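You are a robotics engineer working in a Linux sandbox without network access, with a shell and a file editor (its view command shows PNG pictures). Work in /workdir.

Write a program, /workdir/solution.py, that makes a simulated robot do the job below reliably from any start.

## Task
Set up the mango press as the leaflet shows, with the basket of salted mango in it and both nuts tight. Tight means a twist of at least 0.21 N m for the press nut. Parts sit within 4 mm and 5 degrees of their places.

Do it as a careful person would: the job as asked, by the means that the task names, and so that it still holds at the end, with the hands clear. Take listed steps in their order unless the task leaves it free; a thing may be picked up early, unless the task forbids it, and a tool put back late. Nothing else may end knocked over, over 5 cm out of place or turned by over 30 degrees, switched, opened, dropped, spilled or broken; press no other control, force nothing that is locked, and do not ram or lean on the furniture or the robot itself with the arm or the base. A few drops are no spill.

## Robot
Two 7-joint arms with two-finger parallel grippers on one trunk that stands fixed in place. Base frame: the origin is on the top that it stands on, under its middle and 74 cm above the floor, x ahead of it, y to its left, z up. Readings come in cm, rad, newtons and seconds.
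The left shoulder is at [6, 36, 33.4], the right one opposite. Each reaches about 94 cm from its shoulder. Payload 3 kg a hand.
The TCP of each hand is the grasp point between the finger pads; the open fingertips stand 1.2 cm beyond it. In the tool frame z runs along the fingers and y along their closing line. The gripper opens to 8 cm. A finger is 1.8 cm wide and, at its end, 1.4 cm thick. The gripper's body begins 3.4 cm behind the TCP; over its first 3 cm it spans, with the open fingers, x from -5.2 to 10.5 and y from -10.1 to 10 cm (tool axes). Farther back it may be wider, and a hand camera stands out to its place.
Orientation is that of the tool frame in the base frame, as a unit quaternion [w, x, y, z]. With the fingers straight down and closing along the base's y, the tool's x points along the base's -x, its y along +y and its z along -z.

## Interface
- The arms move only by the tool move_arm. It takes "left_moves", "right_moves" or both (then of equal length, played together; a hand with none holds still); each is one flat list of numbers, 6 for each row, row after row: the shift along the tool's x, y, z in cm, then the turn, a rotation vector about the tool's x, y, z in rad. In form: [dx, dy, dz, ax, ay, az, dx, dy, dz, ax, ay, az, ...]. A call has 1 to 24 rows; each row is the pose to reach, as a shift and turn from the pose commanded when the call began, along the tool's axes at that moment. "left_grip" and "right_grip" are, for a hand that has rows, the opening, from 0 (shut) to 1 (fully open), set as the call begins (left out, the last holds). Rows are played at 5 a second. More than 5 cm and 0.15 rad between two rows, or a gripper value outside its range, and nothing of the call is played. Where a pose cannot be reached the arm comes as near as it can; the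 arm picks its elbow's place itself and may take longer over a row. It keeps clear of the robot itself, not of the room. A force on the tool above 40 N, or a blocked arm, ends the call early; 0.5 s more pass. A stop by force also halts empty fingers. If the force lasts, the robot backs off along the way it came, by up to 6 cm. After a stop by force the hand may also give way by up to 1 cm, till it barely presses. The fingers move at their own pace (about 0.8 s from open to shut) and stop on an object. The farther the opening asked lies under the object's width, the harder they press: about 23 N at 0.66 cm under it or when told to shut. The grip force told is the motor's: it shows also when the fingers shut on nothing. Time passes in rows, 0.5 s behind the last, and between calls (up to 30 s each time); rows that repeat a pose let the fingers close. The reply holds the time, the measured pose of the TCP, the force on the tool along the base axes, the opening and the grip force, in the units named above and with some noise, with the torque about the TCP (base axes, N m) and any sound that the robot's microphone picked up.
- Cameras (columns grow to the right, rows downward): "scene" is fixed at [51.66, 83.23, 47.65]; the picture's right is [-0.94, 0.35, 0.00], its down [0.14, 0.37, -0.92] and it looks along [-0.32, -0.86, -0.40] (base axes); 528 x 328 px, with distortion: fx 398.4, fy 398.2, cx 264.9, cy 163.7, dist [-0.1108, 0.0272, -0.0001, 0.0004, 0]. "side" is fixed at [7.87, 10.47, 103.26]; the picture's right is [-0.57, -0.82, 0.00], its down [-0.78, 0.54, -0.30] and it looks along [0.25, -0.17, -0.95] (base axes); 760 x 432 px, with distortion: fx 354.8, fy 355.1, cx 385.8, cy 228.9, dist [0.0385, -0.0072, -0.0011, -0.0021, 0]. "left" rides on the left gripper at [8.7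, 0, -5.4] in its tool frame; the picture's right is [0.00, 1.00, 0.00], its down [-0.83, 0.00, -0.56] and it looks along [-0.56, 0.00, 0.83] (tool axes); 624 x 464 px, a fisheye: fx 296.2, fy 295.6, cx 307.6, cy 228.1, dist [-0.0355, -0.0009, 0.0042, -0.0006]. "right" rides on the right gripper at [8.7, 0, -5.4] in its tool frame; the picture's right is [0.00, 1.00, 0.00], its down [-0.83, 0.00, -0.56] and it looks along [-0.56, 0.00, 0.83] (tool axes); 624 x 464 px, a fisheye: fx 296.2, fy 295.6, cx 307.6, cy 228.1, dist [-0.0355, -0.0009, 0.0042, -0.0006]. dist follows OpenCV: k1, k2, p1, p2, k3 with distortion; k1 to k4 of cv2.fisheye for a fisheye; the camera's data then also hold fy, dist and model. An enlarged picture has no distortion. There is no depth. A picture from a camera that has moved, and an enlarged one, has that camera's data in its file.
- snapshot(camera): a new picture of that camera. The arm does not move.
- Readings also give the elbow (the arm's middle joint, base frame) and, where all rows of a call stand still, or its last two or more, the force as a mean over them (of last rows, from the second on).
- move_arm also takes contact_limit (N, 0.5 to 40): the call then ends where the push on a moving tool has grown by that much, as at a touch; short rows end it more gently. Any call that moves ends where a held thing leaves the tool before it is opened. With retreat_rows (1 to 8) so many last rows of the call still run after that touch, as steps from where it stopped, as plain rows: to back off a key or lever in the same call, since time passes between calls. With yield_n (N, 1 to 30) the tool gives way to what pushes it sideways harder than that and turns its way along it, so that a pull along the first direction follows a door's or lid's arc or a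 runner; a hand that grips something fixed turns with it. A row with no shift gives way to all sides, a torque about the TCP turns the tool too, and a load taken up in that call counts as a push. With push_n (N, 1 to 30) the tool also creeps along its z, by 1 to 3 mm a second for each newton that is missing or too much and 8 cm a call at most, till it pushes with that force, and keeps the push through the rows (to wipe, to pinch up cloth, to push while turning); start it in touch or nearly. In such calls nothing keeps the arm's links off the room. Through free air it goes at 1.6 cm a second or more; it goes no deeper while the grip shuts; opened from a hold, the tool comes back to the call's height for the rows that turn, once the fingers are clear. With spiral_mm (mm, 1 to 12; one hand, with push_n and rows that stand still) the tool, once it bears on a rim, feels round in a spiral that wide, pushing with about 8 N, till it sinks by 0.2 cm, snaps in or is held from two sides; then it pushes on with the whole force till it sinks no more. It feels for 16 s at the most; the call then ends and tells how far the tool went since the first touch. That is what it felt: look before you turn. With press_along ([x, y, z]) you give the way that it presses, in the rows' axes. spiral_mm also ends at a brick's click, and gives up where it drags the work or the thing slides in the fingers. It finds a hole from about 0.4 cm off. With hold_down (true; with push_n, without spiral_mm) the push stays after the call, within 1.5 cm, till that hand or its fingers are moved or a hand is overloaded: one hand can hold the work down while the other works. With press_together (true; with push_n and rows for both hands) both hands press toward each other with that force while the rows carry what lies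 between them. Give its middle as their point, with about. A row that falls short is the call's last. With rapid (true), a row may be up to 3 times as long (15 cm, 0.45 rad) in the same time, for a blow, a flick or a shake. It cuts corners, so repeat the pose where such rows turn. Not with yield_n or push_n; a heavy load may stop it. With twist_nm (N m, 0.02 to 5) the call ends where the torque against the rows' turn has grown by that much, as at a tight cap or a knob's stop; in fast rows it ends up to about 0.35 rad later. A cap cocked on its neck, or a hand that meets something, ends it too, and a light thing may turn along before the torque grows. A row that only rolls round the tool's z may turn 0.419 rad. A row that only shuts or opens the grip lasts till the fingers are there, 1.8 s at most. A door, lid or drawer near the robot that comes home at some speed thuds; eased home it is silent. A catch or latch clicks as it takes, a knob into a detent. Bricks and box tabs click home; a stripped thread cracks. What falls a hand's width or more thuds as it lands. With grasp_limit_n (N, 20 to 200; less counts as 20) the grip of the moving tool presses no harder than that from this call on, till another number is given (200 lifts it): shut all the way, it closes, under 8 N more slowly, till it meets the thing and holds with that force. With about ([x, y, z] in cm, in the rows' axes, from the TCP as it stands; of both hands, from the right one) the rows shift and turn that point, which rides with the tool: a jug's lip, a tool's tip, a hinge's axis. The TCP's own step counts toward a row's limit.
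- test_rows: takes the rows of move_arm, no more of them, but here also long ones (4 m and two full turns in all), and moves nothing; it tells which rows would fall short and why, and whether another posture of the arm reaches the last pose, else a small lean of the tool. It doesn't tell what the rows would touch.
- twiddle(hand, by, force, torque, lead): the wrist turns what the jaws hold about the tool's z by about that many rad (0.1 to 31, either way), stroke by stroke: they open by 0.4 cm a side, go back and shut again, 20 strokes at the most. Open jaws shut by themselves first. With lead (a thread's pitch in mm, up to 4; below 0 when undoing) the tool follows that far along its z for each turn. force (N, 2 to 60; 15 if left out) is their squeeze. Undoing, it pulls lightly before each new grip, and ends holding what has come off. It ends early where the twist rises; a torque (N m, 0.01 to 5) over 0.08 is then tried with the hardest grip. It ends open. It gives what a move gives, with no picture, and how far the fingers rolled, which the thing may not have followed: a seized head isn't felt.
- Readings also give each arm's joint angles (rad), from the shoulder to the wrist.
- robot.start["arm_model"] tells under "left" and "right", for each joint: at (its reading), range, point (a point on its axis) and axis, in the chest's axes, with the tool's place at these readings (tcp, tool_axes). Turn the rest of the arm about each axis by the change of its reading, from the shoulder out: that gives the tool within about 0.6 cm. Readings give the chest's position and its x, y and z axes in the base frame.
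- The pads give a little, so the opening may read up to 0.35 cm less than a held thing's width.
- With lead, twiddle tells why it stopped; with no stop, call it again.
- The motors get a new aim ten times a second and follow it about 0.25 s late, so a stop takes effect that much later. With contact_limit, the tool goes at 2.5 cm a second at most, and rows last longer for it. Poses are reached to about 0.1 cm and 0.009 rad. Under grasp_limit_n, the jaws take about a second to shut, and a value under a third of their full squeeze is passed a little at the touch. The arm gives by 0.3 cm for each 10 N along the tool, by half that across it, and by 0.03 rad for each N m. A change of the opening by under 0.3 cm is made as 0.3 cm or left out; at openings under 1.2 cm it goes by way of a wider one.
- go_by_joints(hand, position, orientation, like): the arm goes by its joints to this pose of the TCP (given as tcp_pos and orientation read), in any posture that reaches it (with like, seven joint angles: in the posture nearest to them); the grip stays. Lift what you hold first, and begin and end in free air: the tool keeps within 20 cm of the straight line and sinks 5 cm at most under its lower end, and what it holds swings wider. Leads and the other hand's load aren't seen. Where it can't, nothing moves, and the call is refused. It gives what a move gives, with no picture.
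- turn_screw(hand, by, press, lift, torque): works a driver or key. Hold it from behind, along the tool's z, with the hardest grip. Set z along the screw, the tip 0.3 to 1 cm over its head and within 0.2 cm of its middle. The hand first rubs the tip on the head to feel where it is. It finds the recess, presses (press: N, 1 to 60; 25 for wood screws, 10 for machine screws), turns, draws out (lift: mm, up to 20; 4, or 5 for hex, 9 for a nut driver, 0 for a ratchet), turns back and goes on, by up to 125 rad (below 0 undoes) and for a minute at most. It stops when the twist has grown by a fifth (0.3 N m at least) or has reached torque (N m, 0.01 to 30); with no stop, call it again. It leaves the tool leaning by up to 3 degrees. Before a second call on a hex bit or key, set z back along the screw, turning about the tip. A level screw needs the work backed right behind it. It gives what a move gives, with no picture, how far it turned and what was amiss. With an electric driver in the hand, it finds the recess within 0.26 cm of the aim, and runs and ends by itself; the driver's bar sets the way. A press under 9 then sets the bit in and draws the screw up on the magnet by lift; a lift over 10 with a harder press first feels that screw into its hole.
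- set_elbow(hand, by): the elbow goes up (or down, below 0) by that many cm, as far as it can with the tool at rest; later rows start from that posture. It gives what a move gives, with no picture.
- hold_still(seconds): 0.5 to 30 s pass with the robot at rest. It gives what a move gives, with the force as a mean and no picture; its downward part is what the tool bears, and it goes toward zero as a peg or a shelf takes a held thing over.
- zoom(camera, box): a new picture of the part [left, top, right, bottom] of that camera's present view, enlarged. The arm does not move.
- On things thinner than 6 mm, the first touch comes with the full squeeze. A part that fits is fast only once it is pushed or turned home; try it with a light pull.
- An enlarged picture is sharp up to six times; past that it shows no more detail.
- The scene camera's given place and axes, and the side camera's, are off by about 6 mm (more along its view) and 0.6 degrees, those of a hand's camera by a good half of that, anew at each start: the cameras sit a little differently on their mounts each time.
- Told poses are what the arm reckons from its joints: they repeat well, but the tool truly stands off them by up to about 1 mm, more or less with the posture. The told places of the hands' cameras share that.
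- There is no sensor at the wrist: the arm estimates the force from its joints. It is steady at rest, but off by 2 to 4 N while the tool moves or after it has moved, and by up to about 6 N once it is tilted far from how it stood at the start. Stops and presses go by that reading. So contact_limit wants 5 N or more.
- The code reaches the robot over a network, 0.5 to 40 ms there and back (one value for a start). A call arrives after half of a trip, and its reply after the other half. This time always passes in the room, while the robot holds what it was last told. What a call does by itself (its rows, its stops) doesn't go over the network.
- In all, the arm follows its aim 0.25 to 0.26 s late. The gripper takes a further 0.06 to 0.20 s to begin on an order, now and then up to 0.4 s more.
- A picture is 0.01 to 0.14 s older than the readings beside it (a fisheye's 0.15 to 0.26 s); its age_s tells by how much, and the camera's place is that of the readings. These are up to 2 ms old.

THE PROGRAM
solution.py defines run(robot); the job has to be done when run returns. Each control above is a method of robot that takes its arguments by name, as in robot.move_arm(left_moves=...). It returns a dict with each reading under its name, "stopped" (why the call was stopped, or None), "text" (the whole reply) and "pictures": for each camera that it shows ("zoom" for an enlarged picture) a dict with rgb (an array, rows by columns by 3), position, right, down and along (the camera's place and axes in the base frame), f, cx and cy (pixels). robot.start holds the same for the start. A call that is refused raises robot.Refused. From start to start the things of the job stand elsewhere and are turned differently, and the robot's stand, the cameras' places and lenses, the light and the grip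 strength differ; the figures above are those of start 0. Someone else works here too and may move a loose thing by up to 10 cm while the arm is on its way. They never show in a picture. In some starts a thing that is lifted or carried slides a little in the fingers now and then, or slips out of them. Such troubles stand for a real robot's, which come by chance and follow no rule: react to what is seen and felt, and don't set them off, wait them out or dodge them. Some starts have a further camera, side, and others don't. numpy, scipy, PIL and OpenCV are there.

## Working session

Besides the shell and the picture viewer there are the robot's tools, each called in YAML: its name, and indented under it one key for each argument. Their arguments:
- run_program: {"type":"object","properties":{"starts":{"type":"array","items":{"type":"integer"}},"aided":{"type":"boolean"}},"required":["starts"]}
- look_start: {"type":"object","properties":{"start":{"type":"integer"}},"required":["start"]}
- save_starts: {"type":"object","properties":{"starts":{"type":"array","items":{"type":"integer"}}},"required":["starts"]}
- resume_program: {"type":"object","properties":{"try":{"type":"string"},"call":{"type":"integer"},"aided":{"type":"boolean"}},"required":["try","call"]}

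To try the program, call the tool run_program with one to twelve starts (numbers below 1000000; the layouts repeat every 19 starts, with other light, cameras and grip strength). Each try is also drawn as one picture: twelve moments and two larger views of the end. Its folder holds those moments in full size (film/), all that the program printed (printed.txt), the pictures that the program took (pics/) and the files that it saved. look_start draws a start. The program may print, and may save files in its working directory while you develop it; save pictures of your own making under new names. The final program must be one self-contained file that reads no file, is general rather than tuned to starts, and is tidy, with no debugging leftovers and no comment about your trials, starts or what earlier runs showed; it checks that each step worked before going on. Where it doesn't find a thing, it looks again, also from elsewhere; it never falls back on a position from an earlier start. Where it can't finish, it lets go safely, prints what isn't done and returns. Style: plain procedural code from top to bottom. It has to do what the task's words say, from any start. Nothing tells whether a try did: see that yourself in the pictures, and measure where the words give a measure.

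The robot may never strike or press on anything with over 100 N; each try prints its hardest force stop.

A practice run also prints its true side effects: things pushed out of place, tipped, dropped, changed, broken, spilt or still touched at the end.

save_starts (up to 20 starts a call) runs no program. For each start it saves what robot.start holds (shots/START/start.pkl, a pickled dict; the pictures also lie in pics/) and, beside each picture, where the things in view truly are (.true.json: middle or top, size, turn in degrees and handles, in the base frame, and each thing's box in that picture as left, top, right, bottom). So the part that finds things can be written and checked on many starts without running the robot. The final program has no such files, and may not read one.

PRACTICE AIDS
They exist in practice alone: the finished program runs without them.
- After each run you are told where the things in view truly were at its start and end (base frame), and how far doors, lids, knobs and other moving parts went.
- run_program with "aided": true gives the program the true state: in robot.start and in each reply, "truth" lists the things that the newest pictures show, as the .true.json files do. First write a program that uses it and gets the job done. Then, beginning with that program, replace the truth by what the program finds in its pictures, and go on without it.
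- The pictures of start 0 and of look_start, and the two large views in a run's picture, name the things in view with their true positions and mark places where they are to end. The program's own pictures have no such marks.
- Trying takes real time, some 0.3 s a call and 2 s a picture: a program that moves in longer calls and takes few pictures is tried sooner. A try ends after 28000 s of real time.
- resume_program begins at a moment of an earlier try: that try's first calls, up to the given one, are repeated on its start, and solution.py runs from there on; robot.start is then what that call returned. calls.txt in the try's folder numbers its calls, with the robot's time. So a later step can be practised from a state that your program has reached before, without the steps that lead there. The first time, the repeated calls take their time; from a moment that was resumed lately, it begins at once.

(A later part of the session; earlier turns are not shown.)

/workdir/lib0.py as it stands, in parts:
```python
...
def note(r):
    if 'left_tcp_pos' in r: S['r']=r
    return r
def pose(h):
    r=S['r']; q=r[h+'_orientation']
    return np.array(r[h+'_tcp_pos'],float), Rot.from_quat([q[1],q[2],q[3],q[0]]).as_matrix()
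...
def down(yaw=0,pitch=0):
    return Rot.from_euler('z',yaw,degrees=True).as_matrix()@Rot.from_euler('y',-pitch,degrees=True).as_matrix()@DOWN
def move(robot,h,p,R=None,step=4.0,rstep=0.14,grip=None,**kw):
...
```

```bash
cd /workdir; ls runs; grep '##' $(ls -d runs/* | tail -1)/printed.txt | cut -c1-300
```

```text
002_start0
003_start0
004_start0
005_start0
006_start0
007_start0
008_start0
## 0.1 0.02 turned 0.015 -0.01 [-0.29, -0.02, -0.13] [0.5, 0.6, -2.1] 2.88 stopped in row 3 (left hand): the torque grew by the amount asked; the commanded pose is now the measured one [] [([32.9, 11.1, 16.1], 42.0), ([32.9, 3.3, 8.6], -90.0)]
## 0.15 0.02 turned 0.015 0.0 [-0.02, -0.13, -0.07] [1.0, -1.0, -0.7] 2.88 stopped in row 3 (left hand): the torque grew by the amount asked; the commanded pose is now the measured one [] [([32.9, 11.1, 16.1], 41.0), ([32.9, 3.3, 8.6], -90.0)]
## 0.2 0.02 turned 0.048 -0.05 [-0.29, 0.11, -0.22] [-0.6, 1.5, 0.5] 2.88 stopped in row 4 (left hand): the torque grew by the amount asked; the commanded pose is now the measured one [] [([32.9, 11.1, 16.1], 39.0), ([32.9, 3.3, 8.6], -90.0)]
## 0.25 0.02 turned 0.061 -0.02 [-0.31, 0.03, -0.17] [-0.9, 1.0, 0.0] 2.88 stopped in row 5 (left hand): the torque grew by the amount asked; the commanded pose is now the measured one [] [([32.9, 11.1, 16.1], 38.0), ([32.9, 3.3, 8.6], -90.0)]
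## 0.3 0.02 turned 0.152 -0.05 [-0.53, -0.01, -0.09] [-1.1, 3.0, -0.4] 2.88 stopped in row 9 (left hand): the torque grew by the amount asked; the commanded pose is now the measured one [] [([32.9, 11.1, 16.1], 34.0), ([32.9, 3.3, 8.6], -90.0)]
## 0.35 0.02 turned 0.146 -0.07 [-0.32, -0.08, 0.03] [0.3, 3.0, 0.6] 2.88 stopped in row 9 (left hand): the torque grew by the amount asked; the commanded pose is now the measured one [] [([32.9, 11.2, 16.1], 34.0), ([32.9, 3.4, 8.6], -90.0)]
## 0.4 0.02 turned 0.475 -0.04 [-0.2, 0.02, 0.07] [0.8, -0.2, -0.5] 2.94 None [] [([32.9, 11.2, 16.1], 33.0), ([32.9, 3.4, 8.6], -90.0)]
## 0.35 0.08 turned 0.211 -0.12 [0.18, 0.0, 0.03] [0.6, -1.8, 0.7] 2.9 stopped in row 5 (left hand): the torque grew by the amount asked; the commanded pose is now the measured one [] [([32.9, 11.2, 16.1], 33.0), ([32.9, 3.4, 8.6], -90.0)]
## 0.4 0.08 turned 0.222 -0.06 [-0.06, -0.05, 0.21] [-0.6, -1.0, -1.3] 2.92 stopped in row 5 (left hand): the torque grew by the amount asked; the commanded pose is now the measured one [] [([32.9, 11.2, 16.1], 33.0), ([32.9, 3.4, 8.6], -90.0)]
## 0.5 0.08 turned 1.606 0.08 [-0.17, 0.15, -0.04] [2.1, 9.8, 2.9] 2.92 None [] [([32.9, 11.2, 16.1], 33.0), ([32.9, 3.4, 8.6], -90.0)]
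## 0.6 0.08 turned 1.604 -0.03 [-0.36, 0.11, 0.0] [0.8, 9.4, 0.0] 2.92 None [] [([32.9, 11.2, 16.1], 32.0), ([32.9, 3.4, 8.6], -90.0)]
## 0.6 0.2 turned 1.612 0.06 [-0.07, -0.07, 0.12] [-2.0, 4.8, -0.3] 2.92 None [] [([32.9, 11.2, 16.1], 32.0), ([32.9, 3.4, 8.6], -90.0)]
## None 3.002 3 [([32.9, 11.2, 16.1], 31.0), ([32.9, 3.4, 8.6], -90.0)]
```

```bash
cd /workdir
cat lib0.py > solution.py; cat >> solution.py <<'E'
def test(robot,h,ps):
    p0,R0=pose(h); rows=[]
    for p,R in ps:
        rows+=list(R0.T@(np.array(p)-p0))+list(Rot.from_matrix(R0.T@R).as_rotvec())
    return robot.test_rows(**{h+'_moves':[float(x) for x in rows]})['text']
def code(t):
    if 'every row' in t: return '.'
    if 'other arm' in t: return 'A'
    if 'body' in t: return 'B'
    if 'joint' in t.split('(')[1]: return 'J'
    print(t); return '?'
def el(r,h): print('   J',r[h+'_joint angles'],r[h+'_elbow'])
def run(robot):
    note(robot.start)
    park={'left':([35,65,38],down(45)),'right':([56,-38,37],down(0))}
    for h in park: el(move(robot,h,*park[h]),h)
    for h,sy in (('left',36),('right',-36)):
        az=np.degrees(np.arctan2(3.3-sy,27))
        el(move(robot,h,[42,sy*.5,32],down(az/2)),h)
        el(move(robot,h,[33,3.3,24],down(az)),h)
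        r=note(robot.set_elbow(hand=h,by=10)); el(r,h); print(r['time_s'],r['text'].split('\n')[-2:])
        ys=range(40,-41,-8)
        print(h,'   '.join(f'{y:3d}' for y in ys))
        for x in (42,36,30,24,18):
            line=''
            for y in ys:
                az=np.degrees(np.arctan2(y-sy,x-6))
                for dy in (-80,0,80):
                    R=down(az+dy)
                    line+=code(test(robot,h,[([x,y,20],R),([x,y,2.5],R)]))
                line+='   '
            print(f'{x:4d} ',line)
        el(move(robot,h,[42,sy*.5,32],down(0)),h)
        el(move(robot,h,*park[h]),h)
E
```

```text
(no output)
```

run_program:
  starts: [0]

```text
start 0: the program ran to its end; ended at 34 s after 342 calls; force stops 0; side effects: none; picture: runs/009_start0/film.png
truly, at the start (base frame, cm): brine dish middle [38.2, 22.8, 2.1], turned -90.0 degrees; mango basket middle [38.8, -16.2, 4.3], turned -90.0 degrees; pressing plate middle [26.0, 23.5, 2.3], turned 113.0 degrees; pressure block middle [41.0, 32.1, 3.5], turned -174.0 degrees; press bar middle [23.8, -18.9, 1.6], turned -90.0 degrees; press nut middle [28.8, -26.6, 1.5], turned 44.0 degrees; press nut middle [41.6, -27.4, 1.5], turned -121.0 degrees; mango press leaflet middle [58.2, 4.0, 13.3], turned -86.0 degrees; press bed middle [33.0, 3.3, 8.6], turned -90.0 degrees
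truly, at the end (base frame, cm): brine dish middle [38.2, 22.8, 2.1], turned -90.0 degrees; mango basket middle [38.8, -16.2, 4.3], turned -90.0 degrees; pressing plate middle [26.0, 23.5, 2.3], turned 113.0 degrees; pressure block middle [41.0, 32.1, 3.5], turned -174.0 degrees; press bar middle [23.8, -18.9, 1.6], turned -90.0 degrees; press nut middle [28.8, -26.6, 1.5], turned 44.0 degrees; press nut middle [41.6, -27.4, 1.5], turned -121.0 degrees; steel tray middle [21.0, 80.5, 1.1], turned -90.0 degrees
, -0.216, 1.21, 0.182] [-3.3, 36.59, 64.72]
right -> [ 42. -18.  32.] got [42.01, -17.97, 31.98] None F [-0.6, -0.1, 0.6] T [-0.11, -0.17, -0.16] o 8.0 0.1 pics []
   J [0.293, -0.435, 0.162, 2.545, 0.08, 1.028, -0.084] [-0.1, -36.41, 65.5]
right -> [33.   3.3 24. ] got [32.89, 3.27, 23.98] None F [0.5, 0.3, 0.2] T [-0.04, -0.12, -0.06] o 8.0 0.1 pics []
   J [0.525, -0.093, 0.443, 2.426, 0.052, 0.803, -0.04] [8.09, -30.7, 65.6]
   J [0.525, -0.094, 0.443, 2.428, 0.054, 0.801, -0.042] [8.09, -30.7, 65.6]
26.0 ['chest position: [-0.0, 0.01, 33.41]', 'chest axes: [[1.0, 0.0, 0.0], [0.0, 1.0, 0.0], [0.0, 0.0, 1.0]]']
right  40    32    24    16     8     0    -8   -16   -24   -32   -40
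right hand would fall short: row 1, 2 (row 1: the arm is stretched; short by 3.8 cm and 0.122 rad; no clear posture reaches the last pose from here)
right hand would fall short: row 1, 2 (row 1: the arm is stretched; short by 3.8 cm and 0.017 rad; no clear posture reaches the last pose from here)
right hand would fall short: row 1, 2 (row 1: the arm is stretched; short by 3.8 cm and 0.157 rad; no clear posture reaches the last pose from here)
  42  ???   ...   ...   ...   ...   ...   ...   ...   ...   ...   ...   
right hand would fall short: row 1, 2 (row 1: the arm is stretched; short by 1.3 cm and 0.035 rad; no clear posture reaches the last pose from here; it does with the tool turned by [0.506, -0.105, 0.0] rad about the base axes)
right hand would fall short: row 1, 2 (row 1: the arm is stretched; short by 1.3 cm and 0.0 rad; no clear posture reaches the last pose from here; it does with the tool turned by [0.489, -0.192, 0.0] rad about the base axes)
right hand would fall short: row 1, 2 (row 1: the arm is stretched; short by 1.4 cm and 0.052 rad; no clear posture reaches the last pose from here)
  36  ???   ...   ...   ...   ...   ...   ...   ...   ...   ...   ...   
  30  ...   ...   ...   ...   ...   ...   ...   ...   ...   BBB   BBB   
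  24  AAA   AAA   ...   ...   ...   ...   ...   ...   JJJ   JJJ   JJJ   
  18  AAA   AAA   AAA   ...   ...   ...   ...   JJJ   JJJ   JJJ   JJJ   
right -> [ 42. -18.  32.] got [42.11, -18.09, 32.05] None F [-0.6, 1.5, 0.6] T [-0.27, -0.22, -0.07] o 8.0 0.1 pics []
   J [0.229, -0.438, 0.218, 2.541, 0.11, 1.033, 0.368] [-0.4, -35.59, 65.39]
right -> [ 56. -38.  37.] got [55.97, -37.97, 37.04] None F [-0.2, 1.5, -1.2] T [-0.37, -0.17, -0.08] o 8.0 0.0 pics []
   J [0.026, -0.173, -0.061, 2.166, -0.012, 1.143, -0.03] [8.7, -36.41, 65.91]
```

```bash
cd /workdir; cut -c1-200 $(ls -d runs/* | tail -1)/printed.txt | sed 's/ F \[.*//' | head -60
```

```text
left -> [35. 65. 38.] got [35.09, 64.99, 37.97] None
   J [-0.339, -0.492, -0.389, 2.403, -0.192, 1.206, 0.171] [-2.8, 36.21, 64.91]
right -> [ 56. -38.  37.] got [55.95, -38.02, 37.03] None
   J [0.033, -0.173, -0.07, 2.164, -0.01, 1.147, -0.033] [8.71, -36.52, 65.88]
left -> [42. 18. 32.] got [41.94, 18.12, 31.97] None
   J [0.335, -0.435, 0.122, 2.546, 0.056, 1.03, -0.021] [0.12, 37.0, 65.49]
left -> [33.   3.3 24. ] got [32.94, 3.33, 23.98] None
   J [0.56, -0.251, 0.326, 2.597, 0.115, 0.784, -0.087] [4.39, 33.9, 66.01]
   J [0.56, -0.251, 0.326, 2.597, 0.115, 0.784, -0.089] [4.39, 33.9, 66.01]
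11.5 ['chest position: [-0.0, 0.01, 33.41]', 'chest axes: [[1.0, 0.0, 0.0], [0.0, 1.0, 0.0], [0.0, 0.0, 1.0]]']
left  40    32    24    16     8     0    -8   -16   -24   -32   -40
  42  ...   ...   ...   ...   ...   ...   ...   ...   ...   ...   AAA   
left hand would fall short: row 1, 2 (row 1: the arm is stretched; short by 1.4 cm and 0.052 rad; no clear posture reaches the last pose from here)
left hand would fall short: row 1, 2 (row 1: the arm is stretched; short by 1.4 cm and 0.017 rad; no clear posture reaches the last pose from here; it does with the tool turned by [-0.489, -0.192, 0.0
left hand would fall short: row 1, 2 (row 1: the arm is stretched; short by 1.4 cm and 0.035 rad; no clear posture reaches the last pose from here; it does with the tool turned by [-0.506, -0.105, 0.0
  36  ...   ...   ...   ...   ...   ...   ...   ...   ...   ...   ???   
  30  BBB   BBB   ...   ...   ...   ...   ...   ...   ...   ...   ...   
  24  JJJ   JJJ   JJJ   ...   ...   ...   ...   ...   ...   .BB   AAA   
  18  JJJ   JJJ   JJJ   JJJ   ...   ...   ...   ...   .A.   AAA   AAA   
left -> [42. 18. 32.] got [42.05, 17.82, 32.03] None
   J [0.265, -0.433, 0.188, 2.541, 0.096, 1.03, 0.387] [-0.1, 36.11, 65.49]
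left -> [35. 65. 38.] got [34.89, 64.99, 38.01] None
   J [-0.305, -0.506, -0.419, 2.407, -0.216, 1.21, 0.182] [-3.3, 36.59, 64.72]
right -> [ 42. -18.  32.] got [42.01, -17.97, 31.98] None
   J [0.293, -0.435, 0.162, 2.545, 0.08, 1.028, -0.084] [-0.1, -36.41, 65.5]
right -> [33.   3.3 24. ] got [32.89, 3.27, 23.98] None
   J [0.525, -0.093, 0.443, 2.426, 0.052, 0.803, -0.04] [8.09, -30.7, 65.6]
   J [0.525, -0.094, 0.443, 2.428, 0.054, 0.801, -0.042] [8.09, -30.7, 65.6]
26.0 ['chest position: [-0.0, 0.01, 33.41]', 'chest axes: [[1.0, 0.0, 0.0], [0.0, 1.0, 0.0], [0.0, 0.0, 1.0]]']
right  40    32    24    16     8     0    -8   -16   -24   -32   -40
right hand would fall short: row 1, 2 (row 1: the arm is stretched; short by 3.8 cm and 0.122 rad; no clear posture reaches the last pose from here)
right hand would fall short: row 1, 2 (row 1: the arm is stretched; short by 3.8 cm and 0.017 rad; no clear posture reaches the last pose from here)
right hand would fall short: row 1, 2 (row 1: the arm is stretched; short by 3.8 cm and 0.157 rad; no clear posture reaches the last pose from here)
  42  ???   ...   ...   ...   ...   ...   ...   ...   ...   ...   ...   
right hand would fall short: row 1, 2 (row 1: the arm is stretched; short by 1.3 cm and 0.035 rad; no clear posture reaches the last pose from here; it does with the tool turned by [0.506, -0.105, 0.0
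right hand would fall short: row 1, 2 (row 1: the arm is stretched; short by 1.3 cm and 0.0 rad; no clear posture reaches the last pose from here; it does with the tool turned by [0.489, -0.192, 0.0] 
right hand would fall short: row 1, 2 (row 1: the arm is stretched; short by 1.4 cm and 0.052 rad; no clear posture reaches the last pose from here)
  36  ???   ...   ...   ...   ...   ...   ...   ...   ...   ...   ...   
  30  ...   ...   ...   ...   ...   ...   ...   ...   ...   BBB   BBB   
  24  AAA   AAA   ...   ...   ...   ...   ...   ...   JJJ   JJJ   JJJ   
  18  AAA   AAA   AAA   ...   ...   ...   ...   JJJ   JJJ   JJJ   JJJ   
right -> [ 42. -18.  32.] got [42.11, -18.09, 32.05] None
   J [0.229, -0.438, 0.218, 2.541, 0.11, 1.033, 0.368] [-0.4, -35.59, 65.39]
right -> [ 56. -38.  37.] got [55.97, -37.97, 37.04] None
   J [0.026, -0.173, -0.061, 2.166, -0.012, 1.143, -0.03] [8.7, -36.41, 65.91]
```

```bash
cd /workdir; python3 - <<'E'
s=open('solution.py').read()
s=s[:s.index('def code(t)')]+'''
import re
def code(t):
    if 'every row' in t: return '  . '
    c='A' if 'other arm' in t else 'B' if 'body' in t else 'S' if 'stretched' in t else 'J'
    return c+('%3.1f'%min(9.9,float(re.search(r'short by ([0-9.]+)',t).group(1))))
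def el(r,h): print('   J',r[h+'_joint angles'],r[h+'_elbow'])
def run(robot):
    note(robot.start)
    move(robot,'right',[42,-18,32],down(30))
    move(robot,'left',[45,45,38],down(0))
    move(robot,'right',[35,3.3,24],down(50))
    for pk in (([35,65,38],45),([45,36,42],0),([28,52,44],35),([10,70,40],85),([20,85,30],75)):
        el(move(robot,'left',pk[0],down(pk[1])),'left')
        for x,y in ((21.3,32.7),(20,24.3)):
            az=np.degrees(np.arctan2(y+36,x-6))
            for dy in (-60,0,60):
                print(x,y,dy,' '.join(code(test(robot,'right',[([x+10,y-12,z],down(az+dy)),([x,y,z],down(az+dy))])) for z in (20,12,8,4)),' | ',
                   ' '.join(code(test(robot,'right',[([x+10,y-12,z],down(az+dy,12)),([x,y,z],down(az+dy,12))])) for z in (12,4)))
'''
open('solution.py','w').write(s)
E
```

```text
(no output)
```

run_program:
  starts: [0]

```text
start 0: the program ran to its end; ended at 22 s after 188 calls; force stops 0; side effects: none; picture: runs/010_start0/film.png
truly, at the start (base frame, cm): brine dish middle [38.2, 22.8, 2.1], turned -90.0 degrees; mango basket middle [38.8, -16.2, 4.3], turned -90.0 degrees; pressing plate middle [26.0, 23.5, 2.3], turned 113.0 degrees; pressure block middle [41.0, 32.1, 3.5], turned -174.0 degrees; press bar middle [23.8, -18.9, 1.6], turned -90.0 degrees; press nut middle [28.8, -26.6, 1.5], turned 44.0 degrees; press nut middle [41.6, -27.4, 1.5], turned -121.0 degrees; mango press leaflet middle [58.2, 4.0, 13.3], turned -86.0 degrees; press bed middle [33.0, 3.3, 8.6], turned -90.0 degrees
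truly, at the end (base frame, cm): brine dish middle [38.2, 22.8, 2.1], turned -90.0 degrees; mango basket middle [38.8, -16.2, 4.3], turned -90.0 degrees; pressing plate middle [26.0, 23.5, 2.3], turned 113.0 degrees; pressure block middle [41.0, 32.1, 3.5], turned -174.0 degrees; press bar middle [23.8, -18.9, 1.6], turned -90.0 degrees; press nut middle [28.8, -26.6, 1.5], turned 44.0 degrees; press nut middle [41.6, -27.4, 1.5], turned -121.0 degrees; press bed middle [33.0, 3.3, 8.6], turned -90.0 degrees; press work board middle [33.0, 3.3, 0.4], turned -90.0 degrees; mango press leaflet middle [58.2, 4.0, 13.3], turned -86.0 degrees; steel tray middle [21.0, 80.5, 1.1], turned -90.0 degrees; yellow cloth middle [23.0, 114.1, 0.1], its own corners [[8.3, 133.8, 0.1], [8.2, 94.1, 0.4], [38.0, 94.3, 0.1], [37.8, 134.1, 0.1]], 100% lying open
1, -2.3] T [-0.09, -0.07, -0.01] o 8.0 0.0 pics []
right -> [35.   3.3 24. ] got [34.93, 3.35, 24.07] None F [0.1, 1.0, -0.3] T [-0.28, -0.22, -0.14] o 8.0 0.0 pics []
left -> [35. 65. 38.] got [35.1, 65.0, 38.04] None F [0.3, -1.3, -0.1] T [0.1, 0.07, -0.03] o 8.0 0.0 pics []
   J [-0.363, -0.485, -0.368, 2.4, -0.182, 1.21, 0.159] [-2.51, 36.0, 64.89]
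21.3 32.7 -60 A3.9 A4.9 B3.9 B3.4  |  A4.9 B3.9
21.3 32.7 0 A3.9 A3.9 B5.9 B5.9  |  B3.9 B5.6
21.3 32.7 60 A2.8 A2.8 A2.0   .   |    .    . 
20 24.3 -60   .    .  B0.6 B0.6  |  A2.6 B1.8
20 24.3 0 A3.8   .  B1.3 B1.3  |    .  B0.5
20 24.3 60   .    .    .    .   |    .    . 
left -> [45. 36. 42.] got [44.89, 36.03, 41.87] None F [0.0, 0.5, -1.9] T [-0.15, 0.01, -0.07] o 8.0 0.0 pics []
   J [0.03, -0.539, -0.026, 2.377, -0.016, 1.302, 0.012] [-3.2, 36.5, 64.69]
21.3 32.7 -60 A1.0 A2.0 B3.4 B3.4  |  A3.3 B3.9
21.3 32.7 0 A2.9 A1.8 B5.9 B5.9  |  B3.9 B5.6
21.3 32.7 60   .    .    .    .   |    .    . 
20 24.3 -60   .    .  B0.6 B0.6  |    .  B1.8
20 24.3 0 A1.0   .  B1.3 B1.3  |    .  B0.5
20 24.3 60   .    .    .    .   |    .    . 
left -> [28. 52. 44.] got [28.06, 52.0, 44.07] None F [1.4, 0.0, -0.2] T [-0.09, 0.05, -0.13] o 8.0 0.1 pics []
   J [-0.297, -0.962, -0.218, 2.56, -0.176, 1.527, 0.194] [-14.9, 31.49, 58.09]
21.3 32.7 -60 A2.8 A3.9 A4.8 B3.5  |  A4.9 B3.9
21.3 32.7 0 A2.9 A2.9 B5.9 B6.0  |  B3.9 B5.6
21.3 32.7 60 A2.0 A2.9 A1.0   .   |    .    . 
20 24.3 -60   .    .  B0.6 B0.7  |  A1.7 B1.8
20 24.3 0 A3.4   .  B1.3 B1.3  |    .  B0.5
20 24.3 60   .    .    .    .   |    .    . 
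left -> [10. 70. 40.] got [9.96, 69.96, 40.03] None F [1.5, -1.2, -1.0] T [0.03, 0.06, 0.04] o 8.0 0.0 pics []
   J [-0.723, -0.841, -0.565, 2.51, -0.412, 1.405, 0.436] [-11.12, 26.8, 59.69]
21.3 32.7 -60 A4.9 A5.9 A3.9 B3.4  |  A7.2 A5.5
21.3 32.7 0 A8.4 A4.9 A5.9 B5.9  |  B3.9 B5.6
21.3 32.7 60 A3.9 A4.9 A2.9   .   |  A1.0   . 
20 24.3 -60 A1.0 A0.9 A0.6 B0.6  |  A3.7 A1.8
20 24.3 0 A4.6 A1.0 B1.3 B1.3  |    .  B0.5
20 24.3 60 A1.0 A1.0 A0.4   .   |    .    . 
left -> [20. 85. 30.] got [19.92, 85.05, 30.04] None F [0.9, -0.8, -1.4] T [-0.03, 0.08, -0.04] o 8.0 0.1 pics []
   J [-0.384, -0.12, -0.894, 2.243, -0.117, 0.981, 0.103] [4.82, 42.5, 65.39]
21.3 32.7 -60 A4.9 A4.9 B3.9 B3.4  |  A5.7 A3.8
21.3 32.7 0 A6.2 A3.9 B5.9 B5.9  |  B4.0 B5.6
21.3 32.7 60 A2.8 A3.9 A2.0   .   |    .    . 
20 24.3 -60   .    .  B0.6 B0.6  |  A2.9 B1.8
20 24.3 0 A3.9   .  B1.3 B1.3  |    .  B0.5
20 24.3 60   .    .    .    .   |    .    .
```

```bash
cd /workdir; cut -c1-200 $(ls -d runs/* | tail -1)/printed.txt | sed 's/ F \[.*//' | head -60
```

```text
right -> [ 42. -18.  32.] got [42.0, -18.0, 31.99] None
left -> [45. 45. 38.] got [44.95, 45.02, 37.98] None
right -> [35.   3.3 24. ] got [34.93, 3.35, 24.07] None
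left -> [35. 65. 38.] got [35.1, 65.0, 38.04] None
   J [-0.363, -0.485, -0.368, 2.4, -0.182, 1.21, 0.159] [-2.51, 36.0, 64.89]
21.3 32.7 -60 A3.9 A4.9 B3.9 B3.4  |  A4.9 B3.9
21.3 32.7 0 A3.9 A3.9 B5.9 B5.9  |  B3.9 B5.6
21.3 32.7 60 A2.8 A2.8 A2.0   .   |    .    . 
20 24.3 -60   .    .  B0.6 B0.6  |  A2.6 B1.8
20 24.3 0 A3.8   .  B1.3 B1.3  |    .  B0.5
20 24.3 60   .    .    .    .   |    .    . 
left -> [45. 36. 42.] got [44.89, 36.03, 41.87] None
   J [0.03, -0.539, -0.026, 2.377, -0.016, 1.302, 0.012] [-3.2, 36.5, 64.69]
21.3 32.7 -60 A1.0 A2.0 B3.4 B3.4  |  A3.3 B3.9
21.3 32.7 0 A2.9 A1.8 B5.9 B5.9  |  B3.9 B5.6
21.3 32.7 60   .    .    .    .   |    .    . 
20 24.3 -60   .    .  B0.6 B0.6  |    .  B1.8
20 24.3 0 A1.0   .  B1.3 B1.3  |    .  B0.5
20 24.3 60   .    .    .    .   |    .    . 
left -> [28. 52. 44.] got [28.06, 52.0, 44.07] None
   J [-0.297, -0.962, -0.218, 2.56, -0.176, 1.527, 0.194] [-14.9, 31.49, 58.09]
21.3 32.7 -60 A2.8 A3.9 A4.8 B3.5  |  A4.9 B3.9
21.3 32.7 0 A2.9 A2.9 B5.9 B6.0  |  B3.9 B5.6
21.3 32.7 60 A2.0 A2.9 A1.0   .   |    .    . 
20 24.3 -60   .    .  B0.6 B0.7  |  A1.7 B1.8
20 24.3 0 A3.4   .  B1.3 B1.3  |    .  B0.5
20 24.3 60   .    .    .    .   |    .    . 
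left -> [10. 70. 40.] got [9.96, 69.96, 40.03] None
   J [-0.723, -0.841, -0.565, 2.51, -0.412, 1.405, 0.436] [-11.12, 26.8, 59.69]
21.3 32.7 -60 A4.9 A5.9 A3.9 B3.4  |  A7.2 A5.5
21.3 32.7 0 A8.4 A4.9 A5.9 B5.9  |  B3.9 B5.6
21.3 32.7 60 A3.9 A4.9 A2.9   .   |  A1.0   . 
20 24.3 -60 A1.0 A0.9 A0.6 B0.6  |  A3.7 A1.8
20 24.3 0 A4.6 A1.0 B1.3 B1.3  |    .  B0.5
20 24.3 60 A1.0 A1.0 A0.4   .   |    .    . 
left -> [20. 85. 30.] got [19.92, 85.05, 30.04] None
   J [-0.384, -0.12, -0.894, 2.243, -0.117, 0.981, 0.103] [4.82, 42.5, 65.39]
21.3 32.7 -60 A4.9 A4.9 B3.9 B3.4  |  A5.7 A3.8
21.3 32.7 0 A6.2 A3.9 B5.9 B5.9  |  B4.0 B5.6
21.3 32.7 60 A2.8 A3.9 A2.0   .   |    .    . 
20 24.3 -60   .    .  B0.6 B0.6  |  A2.9 B1.8
20 24.3 0 A3.9   .  B1.3 B1.3  |    .  B0.5
20 24.3 60   .    .    .    .   |    .    . 
```

```bash
cd /workdir && ls -la && cat lib0.py && cat meas.py && cat mont.py
```

```text
total 5652
drwxr-xr-x  6 agent agent    4096 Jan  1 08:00 .
drwxr-xr-x 22 root  root     4096 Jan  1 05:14 ..
-rw-r--r--  1 agent agent    7071 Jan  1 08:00 explore5.py
-rw-r--r--  1 agent agent    2901 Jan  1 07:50 lib0.py
-rw-r--r--  1 agent agent 1571657 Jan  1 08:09 m.png
-rw-r--r--  1 agent agent 4151497 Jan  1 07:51 m2.png
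-rw-r--r--  1 agent agent    1219 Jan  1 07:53 meas.py
-rw-r--r--  1 agent agent     536 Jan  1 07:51 mont.py
drwxr-xr-x  2 agent agent    4096 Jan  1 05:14 pics
drwxr-xr-x 11 agent agent    4096 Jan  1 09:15 runs
drwxr-xr-x 21 agent agent    4096 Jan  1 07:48 shots
-rw-r--r--  1 agent agent    4152 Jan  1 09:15 solution.py
drwxr-xr-x  3 agent agent    4096 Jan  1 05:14 start0
-rw-r--r--  1 agent agent     427 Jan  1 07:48 tbl.py
import numpy as np, cv2, pickle
from scipy.spatial.transform import Rotation as Rot
S={}
def note(r):
    if 'left_tcp_pos' in r: S['r']=r
    return r
def pose(h):
    r=S['r']; q=r[h+'_orientation']
    return np.array(r[h+'_tcp_pos'],float), Rot.from_quat([q[1],q[2],q[3],q[0]]).as_matrix()
DOWN=np.diag([-1.,1,-1])
def down(yaw=0,pitch=0):
    return Rot.from_euler('z',yaw,degrees=True).as_matrix()@Rot.from_euler('y',-pitch,degrees=True).as_matrix()@DOWN
def move(robot,h,p,R=None,step=4.0,rstep=0.14,grip=None,**kw):
    p=np.array(p,float)
    while True:
        p0,R0=pose(h)
        if R is None: R=R0
        d=R0.T@(p-p0); w=Rot.from_matrix(R0.T@R).as_rotvec()
        n=max(1,int(np.ceil(max(np.linalg.norm(d)/step,np.linalg.norm(w)/rstep))))
        rows=[]
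        for i in range(1,min(n,24)+1): rows+=list(d*i/n)+list(w*i/n)
        a={h+'_moves':[float(x) for x in rows]}
        if grip is not None: a[h+'_grip']=grip
        r=note(robot.move_arm(**a,**kw))
        if n<=24 or r['stopped']: break
    print(h,'->',np.round(p,2),'got',r[h+'_tcp_pos'],r['stopped'],'F',r[h+'_wrist_force'],'T',r[h+'_wrist_torque'],'o',r[h+'_opening'],r[h+'_gripper_force'],'pics',list(r.get('pictures',{})))
    return r
def save(name,pic):
    cv2.imwrite(name+'.png',pic['rgb'][:,:,::-1]); pickle.dump(pic,open(name+'.pkl','wb'))
def snap(robot,cam,name):
    r=note(robot.snapshot(camera=cam)); save(name,r['pictures'][cam]); return r['pictures'][cam]
def zoom(robot,cam,box,name):
    r=note(robot.zoom(camera=cam,box=[int(b) for b in box])); p=r['pictures']['zoom']; save(name,p); return p

def project(pic,P):
    P=np.atleast_2d(P)-np.array(pic['position'])
    c=np.stack([P@np.array(pic[k]) for k in ('right','down','along')],-1)
    if pic.get('model')=='fisheye':
        r=np.hypot(c[...,0],c[...,1]); t=np.arctan2(r,c[...,2]); k=pic['dist']
        td=t*(1+k[0]*t**2+k[1]*t**4+k[2]*t**6+k[3]*t**8); s=td/np.maximum(r,1e-9)
        x,y=c[...,0]*s,c[...,1]*s
    else:
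        x,y=c[...,0]/c[...,2],c[...,1]/c[...,2]
        if 'dist' in pic and pic['dist'] is not None:
            k1,k2,p1,p2,k3=pic['dist']; r2=x*x+y*y; g=1+k1*r2+k2*r2**2+k3*r2**3
            x,y=x*g+2*p1*x*y+p2*(r2+2*x*x),y*g+p1*(r2+2*y*y)+2*p2*x*y
    return np.stack([pic['cx']+pic['f']*x,pic['cy']+pic.get('fy',pic['f'])*y],-1)
def handcam(robot,h):
    pic=dict(robot.start['pictures'][h]); r=robot.start; q=r[h+'_orientation']
    p0=np.array(r[h+'_tcp_pos']); R0=Rot.from_quat([q[1],q[2],q[3],q[0]]).as_matrix()
    p,R=pose(h); M=R@R0.T
    pic['position']=p+M@(pic['position']-p0)
    for k in ('right','down','along'): pic[k]=M@pic[k]
    return pic
def zoom_at(robot,h,c,rad,name):
    cam=handcam(robot,h); c=np.array(c,float); u=project(cam,c)[0]
    s=cam['f']*rad/np.linalg.norm(c-cam['position'])
    box=[max(0,u[0]-s),max(0,u[1]-s),min(623,u[0]+s),min(463,u[1]+s)]
    return zoom(robot,h,box,name)
import numpy as np,cv2,pickle
from lib0 import project
def load(p): return pickle.load(open(p+'.pkl','rb'))
def ortho(pic,o,u,v,half,n=600,grid=1.0):
    o,u,v=map(lambda a:np.array(a,float),(o,u,v))
    t=np.linspace(-half,half,n); A,B=np.meshgrid(t,-t)
    P=o+A[...,None]*u+B[...,None]*v
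    uv=project(pic,P.reshape(-1,3)).reshape(n,n,2).astype(np.float32)
    im=cv2.remap(np.ascontiguousarray(pic['rgb'][:,:,::-1]),uv[...,0],uv[...,1],cv2.INTER_LINEAR)
    if grid:
        ov=im.copy()
        for k in range(-int(half/grid),int(half/grid)+1):
            c=int(round((k*grid+half)/(2*half)*(n-1)))
            cv2.line(ov,(c,0),(c,n),(0,255,255) if k==0 else (255,255,0),1); cv2.line(ov,(0,c),(n,c),(0,255,255) if k==0 else (255,255,0),1)
        im=cv2.addWeighted(im,.75,ov,.25,0)
    return im
def vert(pic,o,half,**k):
    d=np.array(o,float)-pic['position']; d[2]=0; d/=np.linalg.norm(d)
    return ortho(pic,o,[d[1],-d[0],0],[0,0,1],half,**k)
def top(pic,o,half,**k): return ortho(pic,o,[0,-1,0],[1,0,0],half,**k)
def sheet(ims,n,name='m.png'):
    ims=list(ims)
    while len(ims)%n: ims.append(np.zeros_like(ims[0]))
    cv2.imwrite(name,np.vstack([np.hstack(ims[i:i+n]) for i in range(0,len(ims),n)]))
import cv2,numpy as np,sys
d=sys.argv[1]; n=int(sys.argv[2]); names=sys.argv[3:]
ims=[]
for a in names:
    im=cv2.imread(f'{d}/{a}.png')
    if im is None: im=np.zeros((624,624,3),np.uint8)
    im=np.ascontiguousarray(im[::-1,::-1])
    im=cv2.copyMakeBorder(im,0,max(0,624-im.shape[0]),0,max(0,624-im.shape[1]),0)[:624,:624].copy()
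    cv2.putText(im,a,(5,20),0,0.7,(0,255,255),2); ims.append(im)
while len(ims)%n: ims.append(np.zeros_like(ims[0]))
cv2.imwrite('m.png',np.vstack([np.hstack(ims[i:i+n]) for i in range(0,len(ims),n)]))
```

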